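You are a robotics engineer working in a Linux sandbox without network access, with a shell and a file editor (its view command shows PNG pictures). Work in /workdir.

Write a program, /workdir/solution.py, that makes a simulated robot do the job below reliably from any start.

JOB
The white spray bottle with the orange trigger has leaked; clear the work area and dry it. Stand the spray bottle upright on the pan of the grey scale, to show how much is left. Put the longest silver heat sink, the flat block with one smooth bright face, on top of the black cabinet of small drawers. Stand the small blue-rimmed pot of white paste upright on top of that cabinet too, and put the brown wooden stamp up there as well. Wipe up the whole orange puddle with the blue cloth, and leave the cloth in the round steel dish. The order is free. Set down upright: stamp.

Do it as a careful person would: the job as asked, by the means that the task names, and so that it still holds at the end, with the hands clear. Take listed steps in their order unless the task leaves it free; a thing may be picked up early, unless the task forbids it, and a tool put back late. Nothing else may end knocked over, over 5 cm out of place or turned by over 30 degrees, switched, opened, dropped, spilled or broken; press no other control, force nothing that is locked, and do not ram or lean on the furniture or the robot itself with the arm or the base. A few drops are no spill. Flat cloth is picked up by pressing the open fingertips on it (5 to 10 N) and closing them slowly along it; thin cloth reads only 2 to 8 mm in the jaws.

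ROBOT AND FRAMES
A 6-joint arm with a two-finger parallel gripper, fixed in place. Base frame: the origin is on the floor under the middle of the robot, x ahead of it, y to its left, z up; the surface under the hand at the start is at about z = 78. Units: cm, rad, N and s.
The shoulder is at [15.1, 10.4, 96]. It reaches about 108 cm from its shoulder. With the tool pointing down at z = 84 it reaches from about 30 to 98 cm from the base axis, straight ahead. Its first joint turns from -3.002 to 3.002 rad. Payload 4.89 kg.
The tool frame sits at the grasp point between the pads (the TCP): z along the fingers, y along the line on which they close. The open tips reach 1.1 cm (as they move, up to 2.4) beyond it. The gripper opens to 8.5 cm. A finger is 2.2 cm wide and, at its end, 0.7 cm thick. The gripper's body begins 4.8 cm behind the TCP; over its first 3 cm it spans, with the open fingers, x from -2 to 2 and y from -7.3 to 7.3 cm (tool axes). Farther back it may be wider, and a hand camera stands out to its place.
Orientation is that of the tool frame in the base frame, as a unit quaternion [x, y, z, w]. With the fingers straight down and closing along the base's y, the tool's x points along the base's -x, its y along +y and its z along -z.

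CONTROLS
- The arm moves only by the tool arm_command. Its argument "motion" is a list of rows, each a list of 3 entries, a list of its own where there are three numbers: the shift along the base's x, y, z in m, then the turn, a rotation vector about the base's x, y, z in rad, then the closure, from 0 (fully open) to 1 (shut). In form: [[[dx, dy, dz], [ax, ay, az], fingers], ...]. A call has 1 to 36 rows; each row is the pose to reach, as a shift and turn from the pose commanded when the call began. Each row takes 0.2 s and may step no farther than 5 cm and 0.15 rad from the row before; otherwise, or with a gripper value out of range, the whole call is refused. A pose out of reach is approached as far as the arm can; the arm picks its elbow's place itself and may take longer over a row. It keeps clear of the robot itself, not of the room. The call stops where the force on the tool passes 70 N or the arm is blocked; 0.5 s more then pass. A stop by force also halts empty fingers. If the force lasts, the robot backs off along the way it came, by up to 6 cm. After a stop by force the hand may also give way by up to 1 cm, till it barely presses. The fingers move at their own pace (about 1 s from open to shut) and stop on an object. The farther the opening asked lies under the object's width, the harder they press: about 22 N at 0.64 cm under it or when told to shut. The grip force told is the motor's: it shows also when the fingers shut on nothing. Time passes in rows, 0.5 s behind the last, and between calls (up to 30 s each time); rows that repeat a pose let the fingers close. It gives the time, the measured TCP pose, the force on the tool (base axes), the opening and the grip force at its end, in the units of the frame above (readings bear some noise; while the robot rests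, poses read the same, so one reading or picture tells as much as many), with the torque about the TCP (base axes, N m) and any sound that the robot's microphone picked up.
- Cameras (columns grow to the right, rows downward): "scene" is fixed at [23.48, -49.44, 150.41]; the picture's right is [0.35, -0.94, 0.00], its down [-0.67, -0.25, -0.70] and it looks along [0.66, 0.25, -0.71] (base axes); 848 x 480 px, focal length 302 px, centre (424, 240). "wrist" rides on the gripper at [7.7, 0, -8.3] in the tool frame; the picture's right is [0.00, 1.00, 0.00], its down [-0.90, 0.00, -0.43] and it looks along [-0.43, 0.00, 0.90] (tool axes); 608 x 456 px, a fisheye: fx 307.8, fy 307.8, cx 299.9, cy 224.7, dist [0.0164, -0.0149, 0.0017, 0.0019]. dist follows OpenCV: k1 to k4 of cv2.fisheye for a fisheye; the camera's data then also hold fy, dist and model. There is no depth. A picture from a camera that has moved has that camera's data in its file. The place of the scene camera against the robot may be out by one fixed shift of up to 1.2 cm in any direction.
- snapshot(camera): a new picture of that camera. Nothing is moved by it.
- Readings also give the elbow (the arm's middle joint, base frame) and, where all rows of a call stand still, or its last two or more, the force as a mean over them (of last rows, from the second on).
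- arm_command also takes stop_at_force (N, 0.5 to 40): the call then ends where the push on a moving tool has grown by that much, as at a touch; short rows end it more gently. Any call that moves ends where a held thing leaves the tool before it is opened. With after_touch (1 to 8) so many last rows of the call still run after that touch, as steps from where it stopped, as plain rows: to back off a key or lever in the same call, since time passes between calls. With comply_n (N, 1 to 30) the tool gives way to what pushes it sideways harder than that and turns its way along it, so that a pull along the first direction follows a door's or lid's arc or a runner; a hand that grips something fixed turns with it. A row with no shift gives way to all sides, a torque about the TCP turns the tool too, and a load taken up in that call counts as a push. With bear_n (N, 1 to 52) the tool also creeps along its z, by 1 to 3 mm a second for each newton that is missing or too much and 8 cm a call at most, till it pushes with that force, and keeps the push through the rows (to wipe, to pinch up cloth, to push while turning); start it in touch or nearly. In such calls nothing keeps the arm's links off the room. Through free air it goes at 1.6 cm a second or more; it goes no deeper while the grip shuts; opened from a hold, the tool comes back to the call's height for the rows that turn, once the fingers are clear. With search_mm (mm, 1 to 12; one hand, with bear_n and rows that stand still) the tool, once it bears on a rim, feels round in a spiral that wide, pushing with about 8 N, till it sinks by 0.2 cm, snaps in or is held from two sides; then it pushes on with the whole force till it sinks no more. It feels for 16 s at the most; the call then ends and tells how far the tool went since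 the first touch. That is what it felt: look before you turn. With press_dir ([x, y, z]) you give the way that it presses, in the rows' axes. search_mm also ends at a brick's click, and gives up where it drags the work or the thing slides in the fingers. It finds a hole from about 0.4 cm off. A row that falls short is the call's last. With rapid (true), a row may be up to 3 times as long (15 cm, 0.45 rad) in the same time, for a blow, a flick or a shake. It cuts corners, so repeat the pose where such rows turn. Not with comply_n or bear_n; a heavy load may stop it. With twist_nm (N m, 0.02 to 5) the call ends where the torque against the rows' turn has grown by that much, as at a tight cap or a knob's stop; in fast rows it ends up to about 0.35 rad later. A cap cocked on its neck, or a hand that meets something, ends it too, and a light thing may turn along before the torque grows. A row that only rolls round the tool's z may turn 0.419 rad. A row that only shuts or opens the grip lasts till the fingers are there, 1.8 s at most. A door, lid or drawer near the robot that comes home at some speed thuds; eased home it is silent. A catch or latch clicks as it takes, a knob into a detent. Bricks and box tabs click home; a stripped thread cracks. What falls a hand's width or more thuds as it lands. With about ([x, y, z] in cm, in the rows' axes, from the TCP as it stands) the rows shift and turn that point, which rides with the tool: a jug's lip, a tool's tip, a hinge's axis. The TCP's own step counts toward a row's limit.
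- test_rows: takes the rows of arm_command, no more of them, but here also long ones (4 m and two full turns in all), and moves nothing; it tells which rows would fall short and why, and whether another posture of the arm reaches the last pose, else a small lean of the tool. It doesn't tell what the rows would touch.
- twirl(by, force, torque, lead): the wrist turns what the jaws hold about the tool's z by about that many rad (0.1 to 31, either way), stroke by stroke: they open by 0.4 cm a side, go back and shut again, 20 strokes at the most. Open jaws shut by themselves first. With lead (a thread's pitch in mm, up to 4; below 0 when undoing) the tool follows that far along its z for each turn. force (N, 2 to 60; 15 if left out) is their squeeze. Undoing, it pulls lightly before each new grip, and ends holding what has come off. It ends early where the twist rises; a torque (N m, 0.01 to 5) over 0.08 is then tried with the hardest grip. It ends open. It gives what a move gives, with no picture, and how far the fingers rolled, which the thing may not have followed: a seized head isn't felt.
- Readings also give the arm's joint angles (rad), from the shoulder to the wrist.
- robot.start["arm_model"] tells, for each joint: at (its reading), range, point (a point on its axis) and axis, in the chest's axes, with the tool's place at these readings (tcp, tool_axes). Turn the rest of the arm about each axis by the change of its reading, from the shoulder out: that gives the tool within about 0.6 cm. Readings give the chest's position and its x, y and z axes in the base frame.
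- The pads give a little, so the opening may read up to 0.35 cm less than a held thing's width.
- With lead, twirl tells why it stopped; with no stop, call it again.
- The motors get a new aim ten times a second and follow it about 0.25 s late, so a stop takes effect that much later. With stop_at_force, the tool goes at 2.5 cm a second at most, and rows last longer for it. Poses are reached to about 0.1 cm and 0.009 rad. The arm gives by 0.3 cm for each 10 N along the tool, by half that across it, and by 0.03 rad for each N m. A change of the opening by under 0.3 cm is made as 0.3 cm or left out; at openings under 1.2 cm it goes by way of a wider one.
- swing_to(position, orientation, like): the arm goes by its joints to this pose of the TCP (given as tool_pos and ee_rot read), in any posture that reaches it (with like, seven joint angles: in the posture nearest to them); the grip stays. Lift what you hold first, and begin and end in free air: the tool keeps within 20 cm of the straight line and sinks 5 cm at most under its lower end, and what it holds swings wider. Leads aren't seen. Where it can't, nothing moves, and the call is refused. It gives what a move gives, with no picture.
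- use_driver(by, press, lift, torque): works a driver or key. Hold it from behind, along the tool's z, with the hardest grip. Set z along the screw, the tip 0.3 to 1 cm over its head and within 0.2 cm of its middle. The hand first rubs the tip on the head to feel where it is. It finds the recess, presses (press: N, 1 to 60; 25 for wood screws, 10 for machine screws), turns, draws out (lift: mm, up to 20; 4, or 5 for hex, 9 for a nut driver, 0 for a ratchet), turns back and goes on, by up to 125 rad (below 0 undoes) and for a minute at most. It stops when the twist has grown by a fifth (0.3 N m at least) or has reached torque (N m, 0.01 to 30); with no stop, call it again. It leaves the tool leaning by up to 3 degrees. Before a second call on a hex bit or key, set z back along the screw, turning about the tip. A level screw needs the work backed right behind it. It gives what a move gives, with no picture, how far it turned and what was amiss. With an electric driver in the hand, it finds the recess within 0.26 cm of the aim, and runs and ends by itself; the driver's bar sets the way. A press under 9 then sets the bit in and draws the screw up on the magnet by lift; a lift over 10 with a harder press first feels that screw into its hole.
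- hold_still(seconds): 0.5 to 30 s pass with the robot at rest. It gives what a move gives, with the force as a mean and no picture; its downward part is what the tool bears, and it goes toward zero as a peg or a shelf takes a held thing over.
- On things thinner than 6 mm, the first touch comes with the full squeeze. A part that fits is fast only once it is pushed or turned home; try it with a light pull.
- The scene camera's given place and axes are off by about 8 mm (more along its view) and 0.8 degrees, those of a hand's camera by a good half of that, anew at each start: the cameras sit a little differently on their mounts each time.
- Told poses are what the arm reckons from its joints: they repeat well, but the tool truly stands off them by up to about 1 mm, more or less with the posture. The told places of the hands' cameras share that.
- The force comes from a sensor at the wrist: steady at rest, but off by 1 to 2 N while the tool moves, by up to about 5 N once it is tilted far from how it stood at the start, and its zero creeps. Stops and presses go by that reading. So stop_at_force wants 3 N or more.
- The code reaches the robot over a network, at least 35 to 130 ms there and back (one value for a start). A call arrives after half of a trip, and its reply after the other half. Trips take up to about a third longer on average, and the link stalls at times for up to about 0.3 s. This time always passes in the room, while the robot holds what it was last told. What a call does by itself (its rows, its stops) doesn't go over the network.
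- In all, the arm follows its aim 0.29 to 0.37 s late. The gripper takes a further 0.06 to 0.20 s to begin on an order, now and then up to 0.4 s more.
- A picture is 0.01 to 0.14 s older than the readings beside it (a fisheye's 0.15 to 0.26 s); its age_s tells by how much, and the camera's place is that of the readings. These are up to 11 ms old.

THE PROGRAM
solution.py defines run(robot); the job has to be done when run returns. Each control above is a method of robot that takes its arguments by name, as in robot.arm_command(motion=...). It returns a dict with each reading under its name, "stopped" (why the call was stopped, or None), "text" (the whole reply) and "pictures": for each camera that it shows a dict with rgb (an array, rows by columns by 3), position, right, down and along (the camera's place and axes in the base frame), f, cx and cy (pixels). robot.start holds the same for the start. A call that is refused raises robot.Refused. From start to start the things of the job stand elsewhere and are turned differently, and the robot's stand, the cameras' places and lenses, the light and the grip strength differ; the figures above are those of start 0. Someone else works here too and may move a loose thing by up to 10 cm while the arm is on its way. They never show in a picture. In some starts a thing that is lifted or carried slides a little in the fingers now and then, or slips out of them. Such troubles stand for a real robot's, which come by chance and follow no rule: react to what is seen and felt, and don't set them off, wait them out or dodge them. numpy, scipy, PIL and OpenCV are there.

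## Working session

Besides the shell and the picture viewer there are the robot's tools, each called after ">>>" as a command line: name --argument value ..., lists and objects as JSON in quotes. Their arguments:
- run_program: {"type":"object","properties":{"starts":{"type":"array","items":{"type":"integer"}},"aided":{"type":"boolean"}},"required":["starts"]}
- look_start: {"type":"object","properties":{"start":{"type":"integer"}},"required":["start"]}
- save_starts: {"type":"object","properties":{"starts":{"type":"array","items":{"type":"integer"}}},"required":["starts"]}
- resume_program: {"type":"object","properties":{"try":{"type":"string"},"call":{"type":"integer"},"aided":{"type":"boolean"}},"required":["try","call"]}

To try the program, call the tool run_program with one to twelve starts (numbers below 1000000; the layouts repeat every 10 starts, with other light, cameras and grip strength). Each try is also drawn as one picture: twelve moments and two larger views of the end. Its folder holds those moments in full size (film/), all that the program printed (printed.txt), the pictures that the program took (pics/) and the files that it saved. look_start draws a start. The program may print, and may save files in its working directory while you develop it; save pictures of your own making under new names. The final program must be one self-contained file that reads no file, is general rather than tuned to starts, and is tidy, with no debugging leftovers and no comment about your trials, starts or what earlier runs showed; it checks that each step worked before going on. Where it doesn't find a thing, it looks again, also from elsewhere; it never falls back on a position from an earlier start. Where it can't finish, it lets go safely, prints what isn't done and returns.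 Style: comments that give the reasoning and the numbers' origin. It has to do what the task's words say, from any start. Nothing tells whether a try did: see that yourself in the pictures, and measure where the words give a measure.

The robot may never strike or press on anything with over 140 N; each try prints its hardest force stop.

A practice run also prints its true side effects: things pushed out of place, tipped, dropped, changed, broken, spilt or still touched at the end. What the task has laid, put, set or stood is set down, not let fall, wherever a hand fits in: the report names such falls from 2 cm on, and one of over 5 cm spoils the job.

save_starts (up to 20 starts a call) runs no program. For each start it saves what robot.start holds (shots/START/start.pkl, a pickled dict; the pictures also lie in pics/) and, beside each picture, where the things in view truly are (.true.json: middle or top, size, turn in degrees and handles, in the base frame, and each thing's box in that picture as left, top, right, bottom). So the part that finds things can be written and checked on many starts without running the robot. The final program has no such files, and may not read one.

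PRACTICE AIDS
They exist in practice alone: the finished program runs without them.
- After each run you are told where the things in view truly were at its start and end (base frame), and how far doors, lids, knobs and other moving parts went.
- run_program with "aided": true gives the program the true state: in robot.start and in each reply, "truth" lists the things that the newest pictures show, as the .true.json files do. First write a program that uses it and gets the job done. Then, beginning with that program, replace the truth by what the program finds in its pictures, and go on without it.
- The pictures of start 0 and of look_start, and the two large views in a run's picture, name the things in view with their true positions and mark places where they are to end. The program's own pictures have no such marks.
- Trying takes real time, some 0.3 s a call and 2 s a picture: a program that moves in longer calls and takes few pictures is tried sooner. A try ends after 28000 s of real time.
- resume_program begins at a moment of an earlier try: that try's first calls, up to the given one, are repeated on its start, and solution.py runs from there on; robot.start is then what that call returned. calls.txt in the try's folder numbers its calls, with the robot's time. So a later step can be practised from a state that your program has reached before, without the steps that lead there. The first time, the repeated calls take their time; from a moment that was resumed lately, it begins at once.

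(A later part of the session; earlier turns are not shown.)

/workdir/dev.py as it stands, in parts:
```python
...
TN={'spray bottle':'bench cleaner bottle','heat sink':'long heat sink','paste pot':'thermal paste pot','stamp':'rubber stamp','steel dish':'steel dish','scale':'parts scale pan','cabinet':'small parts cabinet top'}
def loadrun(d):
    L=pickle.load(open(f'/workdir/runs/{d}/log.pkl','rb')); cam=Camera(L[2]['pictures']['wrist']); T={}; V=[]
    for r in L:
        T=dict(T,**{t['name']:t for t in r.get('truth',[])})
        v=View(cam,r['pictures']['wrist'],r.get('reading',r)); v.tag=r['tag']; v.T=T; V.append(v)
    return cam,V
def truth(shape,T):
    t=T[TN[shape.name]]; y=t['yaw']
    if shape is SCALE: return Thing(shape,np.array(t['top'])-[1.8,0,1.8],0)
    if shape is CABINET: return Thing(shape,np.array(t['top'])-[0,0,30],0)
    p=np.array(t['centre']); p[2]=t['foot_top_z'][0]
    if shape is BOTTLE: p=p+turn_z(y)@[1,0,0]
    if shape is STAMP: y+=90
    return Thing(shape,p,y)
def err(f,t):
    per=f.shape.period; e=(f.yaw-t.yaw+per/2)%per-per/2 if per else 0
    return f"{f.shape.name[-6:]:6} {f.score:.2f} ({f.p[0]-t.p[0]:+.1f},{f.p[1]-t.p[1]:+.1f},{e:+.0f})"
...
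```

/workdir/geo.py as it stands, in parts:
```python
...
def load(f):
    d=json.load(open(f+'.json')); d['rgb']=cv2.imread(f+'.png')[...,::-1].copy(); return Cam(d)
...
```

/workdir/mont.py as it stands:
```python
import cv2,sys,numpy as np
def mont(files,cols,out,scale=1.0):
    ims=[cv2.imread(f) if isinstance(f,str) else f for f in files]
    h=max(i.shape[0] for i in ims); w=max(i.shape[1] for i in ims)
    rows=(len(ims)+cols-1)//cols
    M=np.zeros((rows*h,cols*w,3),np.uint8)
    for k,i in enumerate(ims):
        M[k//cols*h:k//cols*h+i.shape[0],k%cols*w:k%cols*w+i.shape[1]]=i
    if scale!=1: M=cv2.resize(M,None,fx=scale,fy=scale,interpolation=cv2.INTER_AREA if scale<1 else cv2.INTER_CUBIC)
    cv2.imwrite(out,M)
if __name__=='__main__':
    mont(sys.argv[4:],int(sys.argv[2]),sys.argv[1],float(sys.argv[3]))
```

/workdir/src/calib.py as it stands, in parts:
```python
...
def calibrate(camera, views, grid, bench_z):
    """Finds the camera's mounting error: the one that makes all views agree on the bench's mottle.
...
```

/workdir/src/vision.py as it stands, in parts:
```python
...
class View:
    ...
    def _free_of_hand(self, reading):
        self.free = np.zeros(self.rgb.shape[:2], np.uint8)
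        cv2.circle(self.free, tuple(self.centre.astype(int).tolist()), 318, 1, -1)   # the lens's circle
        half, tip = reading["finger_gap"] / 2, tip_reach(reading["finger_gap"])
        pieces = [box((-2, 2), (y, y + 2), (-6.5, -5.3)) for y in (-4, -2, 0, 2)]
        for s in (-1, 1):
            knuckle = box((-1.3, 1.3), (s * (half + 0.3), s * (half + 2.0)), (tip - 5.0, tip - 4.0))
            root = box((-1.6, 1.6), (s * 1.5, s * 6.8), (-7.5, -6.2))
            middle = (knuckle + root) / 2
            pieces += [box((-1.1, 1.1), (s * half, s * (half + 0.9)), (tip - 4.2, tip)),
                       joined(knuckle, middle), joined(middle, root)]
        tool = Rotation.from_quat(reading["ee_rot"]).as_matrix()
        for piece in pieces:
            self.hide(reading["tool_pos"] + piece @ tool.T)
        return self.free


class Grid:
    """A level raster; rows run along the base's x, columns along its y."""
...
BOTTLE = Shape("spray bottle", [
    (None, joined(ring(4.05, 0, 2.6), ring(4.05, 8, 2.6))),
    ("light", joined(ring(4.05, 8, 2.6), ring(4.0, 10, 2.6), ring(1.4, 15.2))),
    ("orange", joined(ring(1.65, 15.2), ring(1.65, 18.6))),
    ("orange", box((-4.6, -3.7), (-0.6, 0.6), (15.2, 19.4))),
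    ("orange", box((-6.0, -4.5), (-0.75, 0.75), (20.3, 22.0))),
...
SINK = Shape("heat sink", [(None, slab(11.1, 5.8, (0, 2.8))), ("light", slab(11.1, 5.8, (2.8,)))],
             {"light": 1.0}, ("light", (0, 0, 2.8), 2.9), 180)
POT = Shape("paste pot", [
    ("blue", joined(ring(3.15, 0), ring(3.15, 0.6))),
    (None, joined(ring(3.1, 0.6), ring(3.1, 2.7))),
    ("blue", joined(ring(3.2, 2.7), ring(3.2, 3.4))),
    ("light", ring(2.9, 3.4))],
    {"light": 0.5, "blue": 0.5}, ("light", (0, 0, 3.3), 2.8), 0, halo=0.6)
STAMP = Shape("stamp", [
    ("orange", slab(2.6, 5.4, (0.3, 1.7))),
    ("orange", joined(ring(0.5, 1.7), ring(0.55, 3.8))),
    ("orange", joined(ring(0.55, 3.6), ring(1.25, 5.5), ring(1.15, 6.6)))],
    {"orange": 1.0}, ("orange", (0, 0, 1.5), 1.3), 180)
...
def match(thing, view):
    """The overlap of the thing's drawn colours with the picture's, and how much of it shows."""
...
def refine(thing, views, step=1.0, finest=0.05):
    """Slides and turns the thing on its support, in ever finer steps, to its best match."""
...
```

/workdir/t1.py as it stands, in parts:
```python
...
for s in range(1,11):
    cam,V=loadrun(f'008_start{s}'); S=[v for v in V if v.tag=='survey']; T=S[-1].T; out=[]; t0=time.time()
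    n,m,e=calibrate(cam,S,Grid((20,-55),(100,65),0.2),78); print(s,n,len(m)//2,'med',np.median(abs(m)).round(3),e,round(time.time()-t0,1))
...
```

View /workdir/v/a.png

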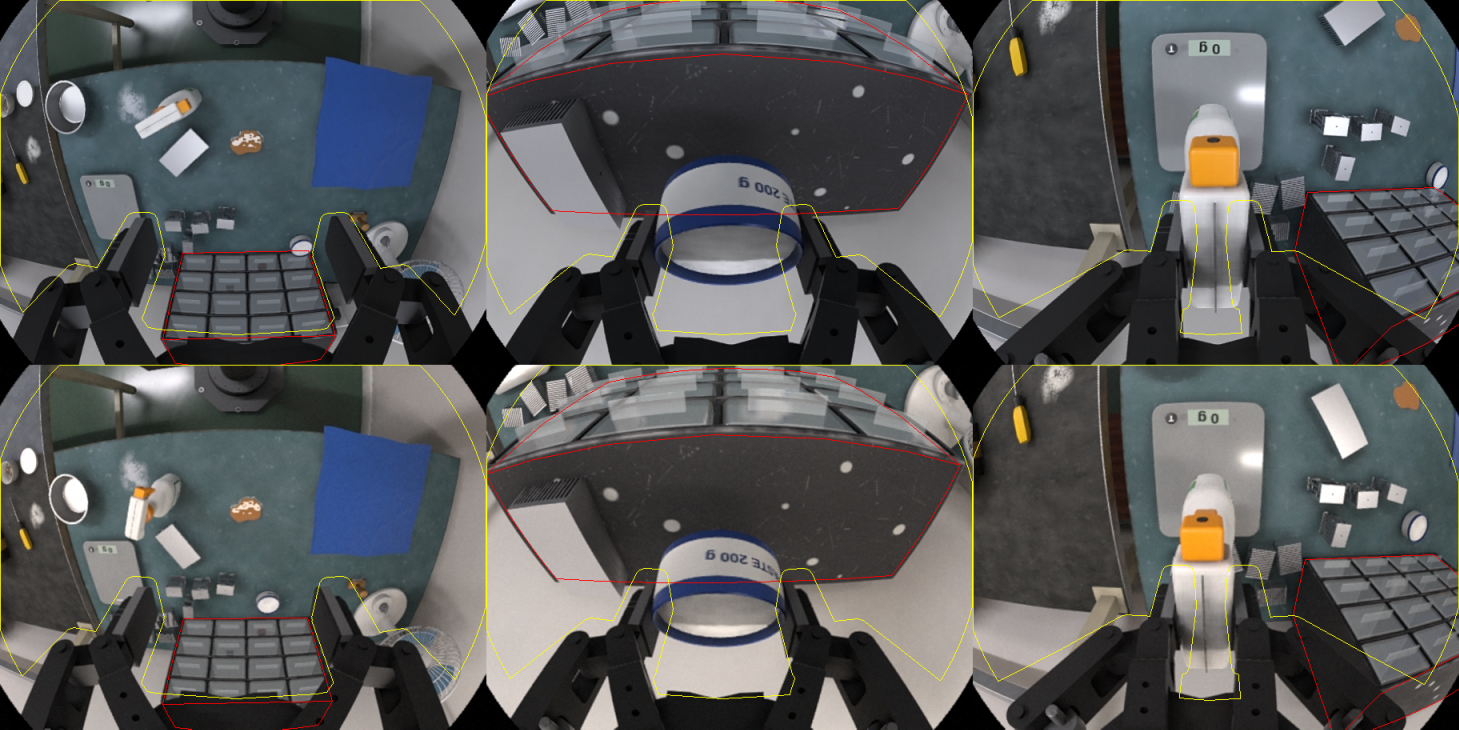

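```bash
cd /workdir && sed -i 's/knuckle = box((-1.3, 1.3), (s \* (half + 0.3), s \* (half + 2.0)), (tip - 5.0, tip - 4.0))/knuckle = box((-1.3, 1.3), (s * (half + 0.3), s * (0.6 * half + 3.9)), (tip - 5.2, tip - 4.0))/' src/vision.py && cat > t2.py <<'EOF'
from dev import *
rng=np.random.default_rng(0)
R={}
for s in range(1,11):
    cam,V=loadrun(f'008_start{s}'); S=[v for v in V if v.tag=='survey']; T=S[-1].T
    calibrate(cam,S,Grid((20,-55),(100,65),0.2),78)
    for sh in (BOTTLE,SINK,POT,STAMP):
        for tag in ('high','pre','at','done','final'):
            vs=[v for v in V if v.tag==tag+' '+TN[sh.name] or v.tag==tag]
            if not vs: continue
            v=vs[0]; t=truth(sh,v.T); f=refine(t._replace(p=t.p+[*rng.normal(0,0.4,2),0],yaw=t.yaw+rng.normal(0,4)),[v],0.5)
            R.setdefault((sh.name,tag),[]).append(err(f,t)[7:]+f'{match(t,v)[1]:.1f}')
for k,r in R.items(): print(k); print('  ',' '.join(r).replace(' (','(').replace('+','').replace('0.','.'))
EOF
python3 t2.py
```

```text
('spray bottle', 'high')
   .87(.2,-.2,0)1.0 .83(.3,-.0,1)1.0 .87(-.0,.2,-1)1.0 .86(.0,.2,-1)1.0 .86(.1,.2,1)1.0 .91(-.0,-.0,0)1.0 .87(-.2,.0,0)1.0 .85(.1,-.1,1)1.0 .85(.1,.0,0)1.0 .84(.3,.2,-0)1.0
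('spray bottle', 'pre')
   .87(.3,-.2,0)1.0 .88(.5,-.2,-0)1.0 .88(.0,.2,-1)1.0 .78(.0,.2,-0)1.0 .86(.2,.2,0)1.0 .81(-.0,.0,-0)1.0 .90(.0,.1,-1)1.0 .88(.2,-.2,-0)1.0 .87(.3,.0,0)1.0 .83(.4,.3,-0)1.0
('spray bottle', 'at')
   .85(.3,-.4,-0)1.0 .84(.9,-.4,2)1.0 .84(.1,.2,-1)1.0 .84(-.0,.3,0)1.0 .82(.3,.5,3)1.0 .77(-.0,.3,0)1.0 .83(.2,.1,-3)1.0 .90(.4,-.4,-0)1.0 .83(.3,.1,1)1.0 .77(.5,.6,2)1.0
('spray bottle', 'done')
   .83(.4,.1,-1)1.0 .85(.3,.3,-0)1.0 .85(.2,.2,-1)1.0 .85(.4,.0,-2)1.0 .84(.1,.1,-1)1.0 .86(.1,.0,2)1.0 .87(.1,.1,-0)1.0 .89(.1,.1,1)1.0 .85(.2,.2,1)1.0 .87(.7,.0,-1)1.0
('spray bottle', 'final')
   .49(-.3,.1,-3).5 .73(-.1,-1.3,8).6 .76(-.3,-1.4,-2).6 .82(-.2,-1.1,2).7 .46(-.9,-.2,-4).5 .75(.1,-.8,5).4 .75(-.4,-1.5,4).6 .74(.2,.2,-8).4 .79(-.4,-1.3,1).7 .79(.1,-1.2,2).6
('heat sink', 'high')
   .98(.1,-.0,1)1.0 .99(.1,.3,-0)1.0 .98(.2,.0,-1)1.0 .99(-.2,.0,-0)1.0 .96(-.0,.3,0)1.0 .98(-.0,.1,-0)1.0 .98(-.2,.2,-1)1.0 .98(.0,.1,-0)1.0 .96(.2,.3,-2)1.0 .97(.2,.1,0)1.0
('heat sink', 'pre')
   .98(.3,-.1,1)1.0 1.00(.3,.1,0)1.0 .97(.2,-.1,0)1.0 .99(-.1,.2,-0)1.0 .99(-.1,.1,-1)1.0 .98(.1,-.1,0)1.0 .99(.0,.0,0)1.0 .99(.1,.1,-0)1.0 .99(-.2,.1,0)1.0 .97(.6,-.1,1)1.0
('heat sink', 'at')
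   .97(.5,-.3,0)1.0 .83(3.0,-.7,0)1.0 .92(.5,-.9,-0)1.0 .89(.3,2.5,-1)1.0 .97(-.0,.3,-1).9 .97(.1,-.3,0)1.0 .84(2.8,-.4,2)1.0 .85(.9,.2,19)1.0 .80(2.5,2.1,2)1.0 .54(3.8,-2.5,32)1.0
('heat sink', 'done')
   .88(.2,.2,0)1.0 .89(.2,.2,-1)1.0 .88(.0,.1,-1)1.0 .88(.2,.1,0)1.0 .88(-.1,.2,-0)1.0 .89(.0,.1,1)1.0 .88(.1,.1,1)1.0 .88(.2,.1,-0)1.0 .86(-.0,.1,-0)1.0 .88(.5,.1,0)1.0
('heat sink', 'final')
   .93(.2,-.1,-3).8 .93(.3,-.1,-1).7 .94(.1,-.3,-3).6 .91(.2,-.1,-0).7 .93(.1,-.0,-3).6 .92(.0,-.1,-0).7 .94(.0,-.3,-1).7 .93(.3,-.1,-2).7 .92(-.2,-.0,-1).7 .93(.6,-.1,-2).7
('paste pot', 'high')
   .60(.2,.1,0)1.0 .64(.0,.3,0)1.0 .53(.1,.3,0)1.0 .67(-.1,.3,0)1.0 .66(-.1,.1,0)1.0 .71(-.1,.2,0)1.0 .64(-.2,.3,0)1.0 .74(-.0,-.0,0)1.0 .67(-.1,.2,0)1.0 .62(.2,.2,0)1.0
('paste pot', 'pre')
   .75(.2,.1,0)1.0 .76(.1,.2,0)1.0 .75(-.1,.2,0)1.0 .77(-.0,.0,0)1.0 .79(-.3,.2,0)1.0 .78(-.2,.0,0)1.0 .76(-.0,.1,0)1.0 .77(.1,.1,0)1.0 .78(-.1,.1,0)1.0 .77(.4,-.0,0)1.0
('paste pot', 'at')
   .61(.2,.1,0)1.0 .65(.3,.2,0)1.0 .60(.1,.2,0)1.0 .66(.3,.1,0)1.0 .77(-.2,.1,0)1.0 .74(-.1,.1,0)1.0 .78(.2,.0,0).9 .74(.2,.2,0)1.0 .73(-.0,.1,0)1.0 .74(.7,-.0,0).9
('paste pot', 'done')
   .78(.0,.1,0)1.0 .76(.1,.2,0)1.0 .76(-.0,.2,0)1.0 .78(.0,.1,0)1.0 .79(-.2,.1,0)1.0 .80(-.1,.0,0)1.0 .77(-.1,.0,0)1.0 .79(.2,.1,0)1.0 .79(-.1,.1,0)1.0 .78(.4,.0,0)1.0
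('paste pot', 'final')
   .75(.1,.1,0)1.0 .74(.1,.1,0)1.0 .72(.0,.1,0)1.0 .74(.1,.2,0)1.0 .75(-.2,.2,0)1.0 .76(-.1,-.0,0)1.0 .74(-.1,-.0,0)1.0 .77(.1,.1,0)1.0 .76(-.3,-.0,0)1.0 .73(.3,.1,0)1.0
('stamp', 'high')
   .97(-.1,.2,-2).9 .97(-.2,.4,0).9 .86(.3,.2,-1)1.0 .87(.3,.2,1)1.0 .98(-.3,.1,-0).9 .92(-.1,.2,1).9 .95(-.4,.2,2)1.0 .91(-.1,.1,-1).9 .85(-.1,.4,-2)1.0 .97(.1,.2,2).9
('stamp', 'pre')
   .81(.2,.1,-1)1.0 .81(.2,.2,0)1.0 .79(-.1,.1,2)1.0 .80(.3,.1,-3)1.0 .77(-.3,.1,2)1.0 .80(-.1,.0,-0)1.0 .82(-.0,.1,0)1.0 .78(.2,.1,-0)1.0 .78(.1,.0,0)1.0 .82(.7,.1,-1)1.0
('stamp', 'at')
   .81(.4,.1,0)1.0 .81(.5,.2,-2)1.0 .79(.3,.2,0)1.0 .79(.5,.1,-1)1.0 .78(.0,.1,2)1.0 .80(.1,.1,0)1.0 .78(.3,.1,0)1.0 .80(.4,.1,-1)1.0 .77(.3,.1,-2)1.0 .76(1.0,.1,1)1.0
('stamp', 'done')
   .85(.2,.1,-1)1.0 .83(.2,.2,-1)1.0 .83(-.1,.1,0)1.0 .83(.1,.1,-1)1.0 .82(-.2,.2,0)1.0 .84(-.0,.1,-1)1.0 .84(.0,.1,-2)1.0 .84(.1,.1,-0)1.0 .82(-.1,.0,1)1.0 .82(.7,.1,-2)1.0
('stamp', 'final')
   .86(.1,.2,-3)1.0 .86(.1,.1,-0).9 .85(.1,.1,-1).7 .87(.3,.3,-1).9 .87(-.0,.2,-1).9 .87(-.1,-.1,-1).9 .86(.0,.2,-1).9 .87(.1,.2,-2).9 .85(-.2,-.2,-2).9 .87(.5,.4,0)1.0
```

```bash
cd /workdir && ls runs/007_start0 runs/004_start0; cat runs/007_start0/printed.txt | cut -c1-220 | head -40; tail -32 runs/007_start0/calls.txt | cut -c1-200; ls runs/007_start0/pics | tail; python3 - <<'EOF'
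import pickle
L=pickle.load(open('runs/008_start1/log.pkl','rb'))
for t in L[2]['truth']:
    if 'cloth' in t['name'] or 'pudd' in t['name'] or 'spill' in t['name']: print(t)
print([t['name'] for t in L[2]['truth']])
EOF
```

```text
runs/004_start0:
calls.txt
film
film.png
pics
printed.txt
solution.py

runs/007_start0:
calls.txt
film
film.png
pics
printed.txt
solution.py
[55.3, 8.4, 79.8] 83.6 [(51.7, 78.6), (32.3, 79.5), (39.9, 78.3), (49.8, 78.4)] 0.26
    [40.9, -34.4, 80.5] -131.0
[55.3, 8.4, 79.9] 83.5 [(51.7, 78.4), (32.4, 79.3), (39.9, 78.3), (49.8, 78.3)] 0.26
    [40.9, -34.4, 80.5] -131.0
[52.5  8.4 78. ]
stopped stopped in row 12: the force on the tool changed by as much as was asked; the commanded pose now lies on the row's line, as far along as the tool got
touch 166.9 [52.51, 8.43, 80.52] F [0.3, 0.5, 4.0] gap 8.56 1.1 stopped in row 12: the force on the tool changed by as much  []
pinch 173.4 [52.56, 8.48, 81.69] F [0.3, 3.5, 8.0] gap 2.0 20.4  []
[55.0, 8.3, 80.0] 83.9 [(49.6, 78.4), (34.9, 80.2), (40.8, 78.3), (47.0, 78.2)] 0.2
    [40.9, -34.4, 80.5] -131.0
up 175.2 [52.4, 8.36, 99.68] F [-0.1, 0.1, -0.9] gap 1.84 16.3  []
[55.0, 8.3, 96.5] 101.7 [(43.7, 89.4), (40.5, 89.0), (42.4, 90.2), (46.1, 91.2)] 0.14
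    [40.9, -34.4, 80.5] -131.0
[55.0, 8.3, 96.5] 101.7 [(43.7, 89.3), (40.9, 88.9), (42.5, 90.2), (46.1, 91.2)] 0.14
    [40.9, -34.4, 80.5] -131.0
[43.5, -34.6, 84.1] 89.1 [(5.6, 82.4), (3.9, 78.7), (2.7, 78.6), (2.6, 78.7)] 0.14
    [40.9, -34.4, 80.5] -131.0
stopped stopped in row 13: the force on the tool changed by as much as was asked; the commanded pose now lies on the row's line, as far along as the tool got
dn 183.7 [40.94, -34.41, 82.52] F [0.1, 0.3, 4.6] gap 1.84 16.8 stopped in row 13: the force on the tool changed by as much  []
[43.1, -34.7, 81.8] 87.3 [(5.4, 81.7), (3.9, 78.6), (2.8, 78.7), (2.9, 78.6)] 0.13
    [40.9, -34.4, 80.5] -131.0
[43.0, -34.6, 82.3] 87.0 [(5.4, 81.3), (3.6, 78.6), (2.8, 79.0), (3.6, 78.6)] 0.15
    [40.9, -34.4, 80.5] -131.0
[43.0, -34.6, 82.3] 87.0 [(5.4, 81.3), (3.6, 78.6), (2.8, 79.0), (3.6, 78.6)] 0.15
    [40.9, -34.4, 80.5] -131.0
92 137.4 s arm_command
93 137.5 s snapshot
94 137.6 s snapshot
95 143.3 s arm_command
96 146.8 s arm_command
97 146.8 s snapshot
98 150.0 s arm_command
99 151.0 s hold_still
100 154.3 s arm_command
101 157.5 s arm_command
102 157.6 s snapshot
103 159.5 s arm_command
104 160.8 s arm_command
105 162.1 s arm_command
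106 162.2 s snapshot
107 163.9 s arm_command
108 166.9 s arm_command
109 173.4 s arm_command
110 173.5 s snapshot
111 175.2 s arm_command
112 175.2 s snapshot
113 175.3 s snapshot
114 178.4 s arm_command
115 180.5 s arm_command
116 180.6 s snapshot
117 183.7 s arm_command
118 183.8 s snapshot
119 185.8 s arm_command
120 187.4 s arm_command
121 188.6 s arm_command
122 188.6 s snapshot
123 188.7 s snapshot
141_scene.json
141_scene.png
144_wrist.json
144_wrist.png
146_wrist.json
146_wrist.png
151_wrist.json
151_wrist.png
152_scene.json
152_scene.png
{'name': 'microfibre cloth', 'centre': [48.1, 34.9, 78.3], 'corners': [[63.6, 18.7, 78.3], [63.8, 50.9, 78.5], [31.6, 51.8, 78.3], [31.3, 19.5, 78.4]], 'top_z': 78.6, 'own_corners': [[31.6, 51.8, 78.3], [31.3, 19.5, 78.4], [63.6, 18.7, 78.3], [63.8, 50.9, 78.5]], 'lies_open': 1.0}
['bench cleaner bottle', 'parts scale pan', 'long heat sink', 'small parts cabinet top', 'thermal paste pot', 'rubber stamp', 'microfibre cloth', 'steel dish', 'bench cleaner bottle trigger']
```

```bash
cd /workdir && sed -n '/^def run/,$p' runs/007_start0/solution.py | cut -c1-220; python3 mont.py v/a.png 3 0.6 $(ls runs/007_start0/pics/*.png | tail -7)
```

```text
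def run(robot):
    a=Arm(robot); a.last=robot.hold_still(seconds=0.5); a.grip=1
    def sn(c='wrist'):
        r=a.snap(c)
        for t in r['truth']:
            if 'cloth' in t['name']: print(t['centre'],t['top_z'],[(round(float(np.hypot(*(c-d)[:2])),1),c[2]) for c in t['own_corners']],t['lies_open']); cl=t
            if 'dish' in t['name']: print('   ',t['centre'],t['yaw'])
        return cl
    d=np.array([40.9,-34.4,78])
    a.path([([42,8,104],ori()),([42,8,98],ori())])
    a.path([([50,8,88],ori()),([62,8,82],ori())],step=2.5); sn()
    a.fingers(0); a.go([62,8,90]); a.go([58,8,100]); cl=sn()
    c=np.array([52.5,cl['centre'][1],78]); print(c)
    a.go(c+[0,0,6]); brief('touch',a.go(c,step=0.4,stop_at_force=6))
    n=8
    r=a.last=robot.arm_command(motion=[[[0,0,0],[0,0,0],0]]*3+[[[0,0,0],[0,0,0],(k+1)/n] for k in range(n)]+[[[0,0,0],[0,0,0],1]]*3,bear_n=9); a.grip=1
    brief('pinch',r); sn()
    brief('up',a.go(c+[0,0,22])); sn(); sn('scene')
    a.go(d+[0,0,22]); a.go(d+[0,0,9],step=2); sn()
    brief('dn',a.go(d+[0,0,3],step=0.5,stop_at_force=10)); sn()
    a.fingers(0.3); a.go(d+[0,0,14],step=2); a.go(d+[5,0,20]); sn(); sn('scene')
```

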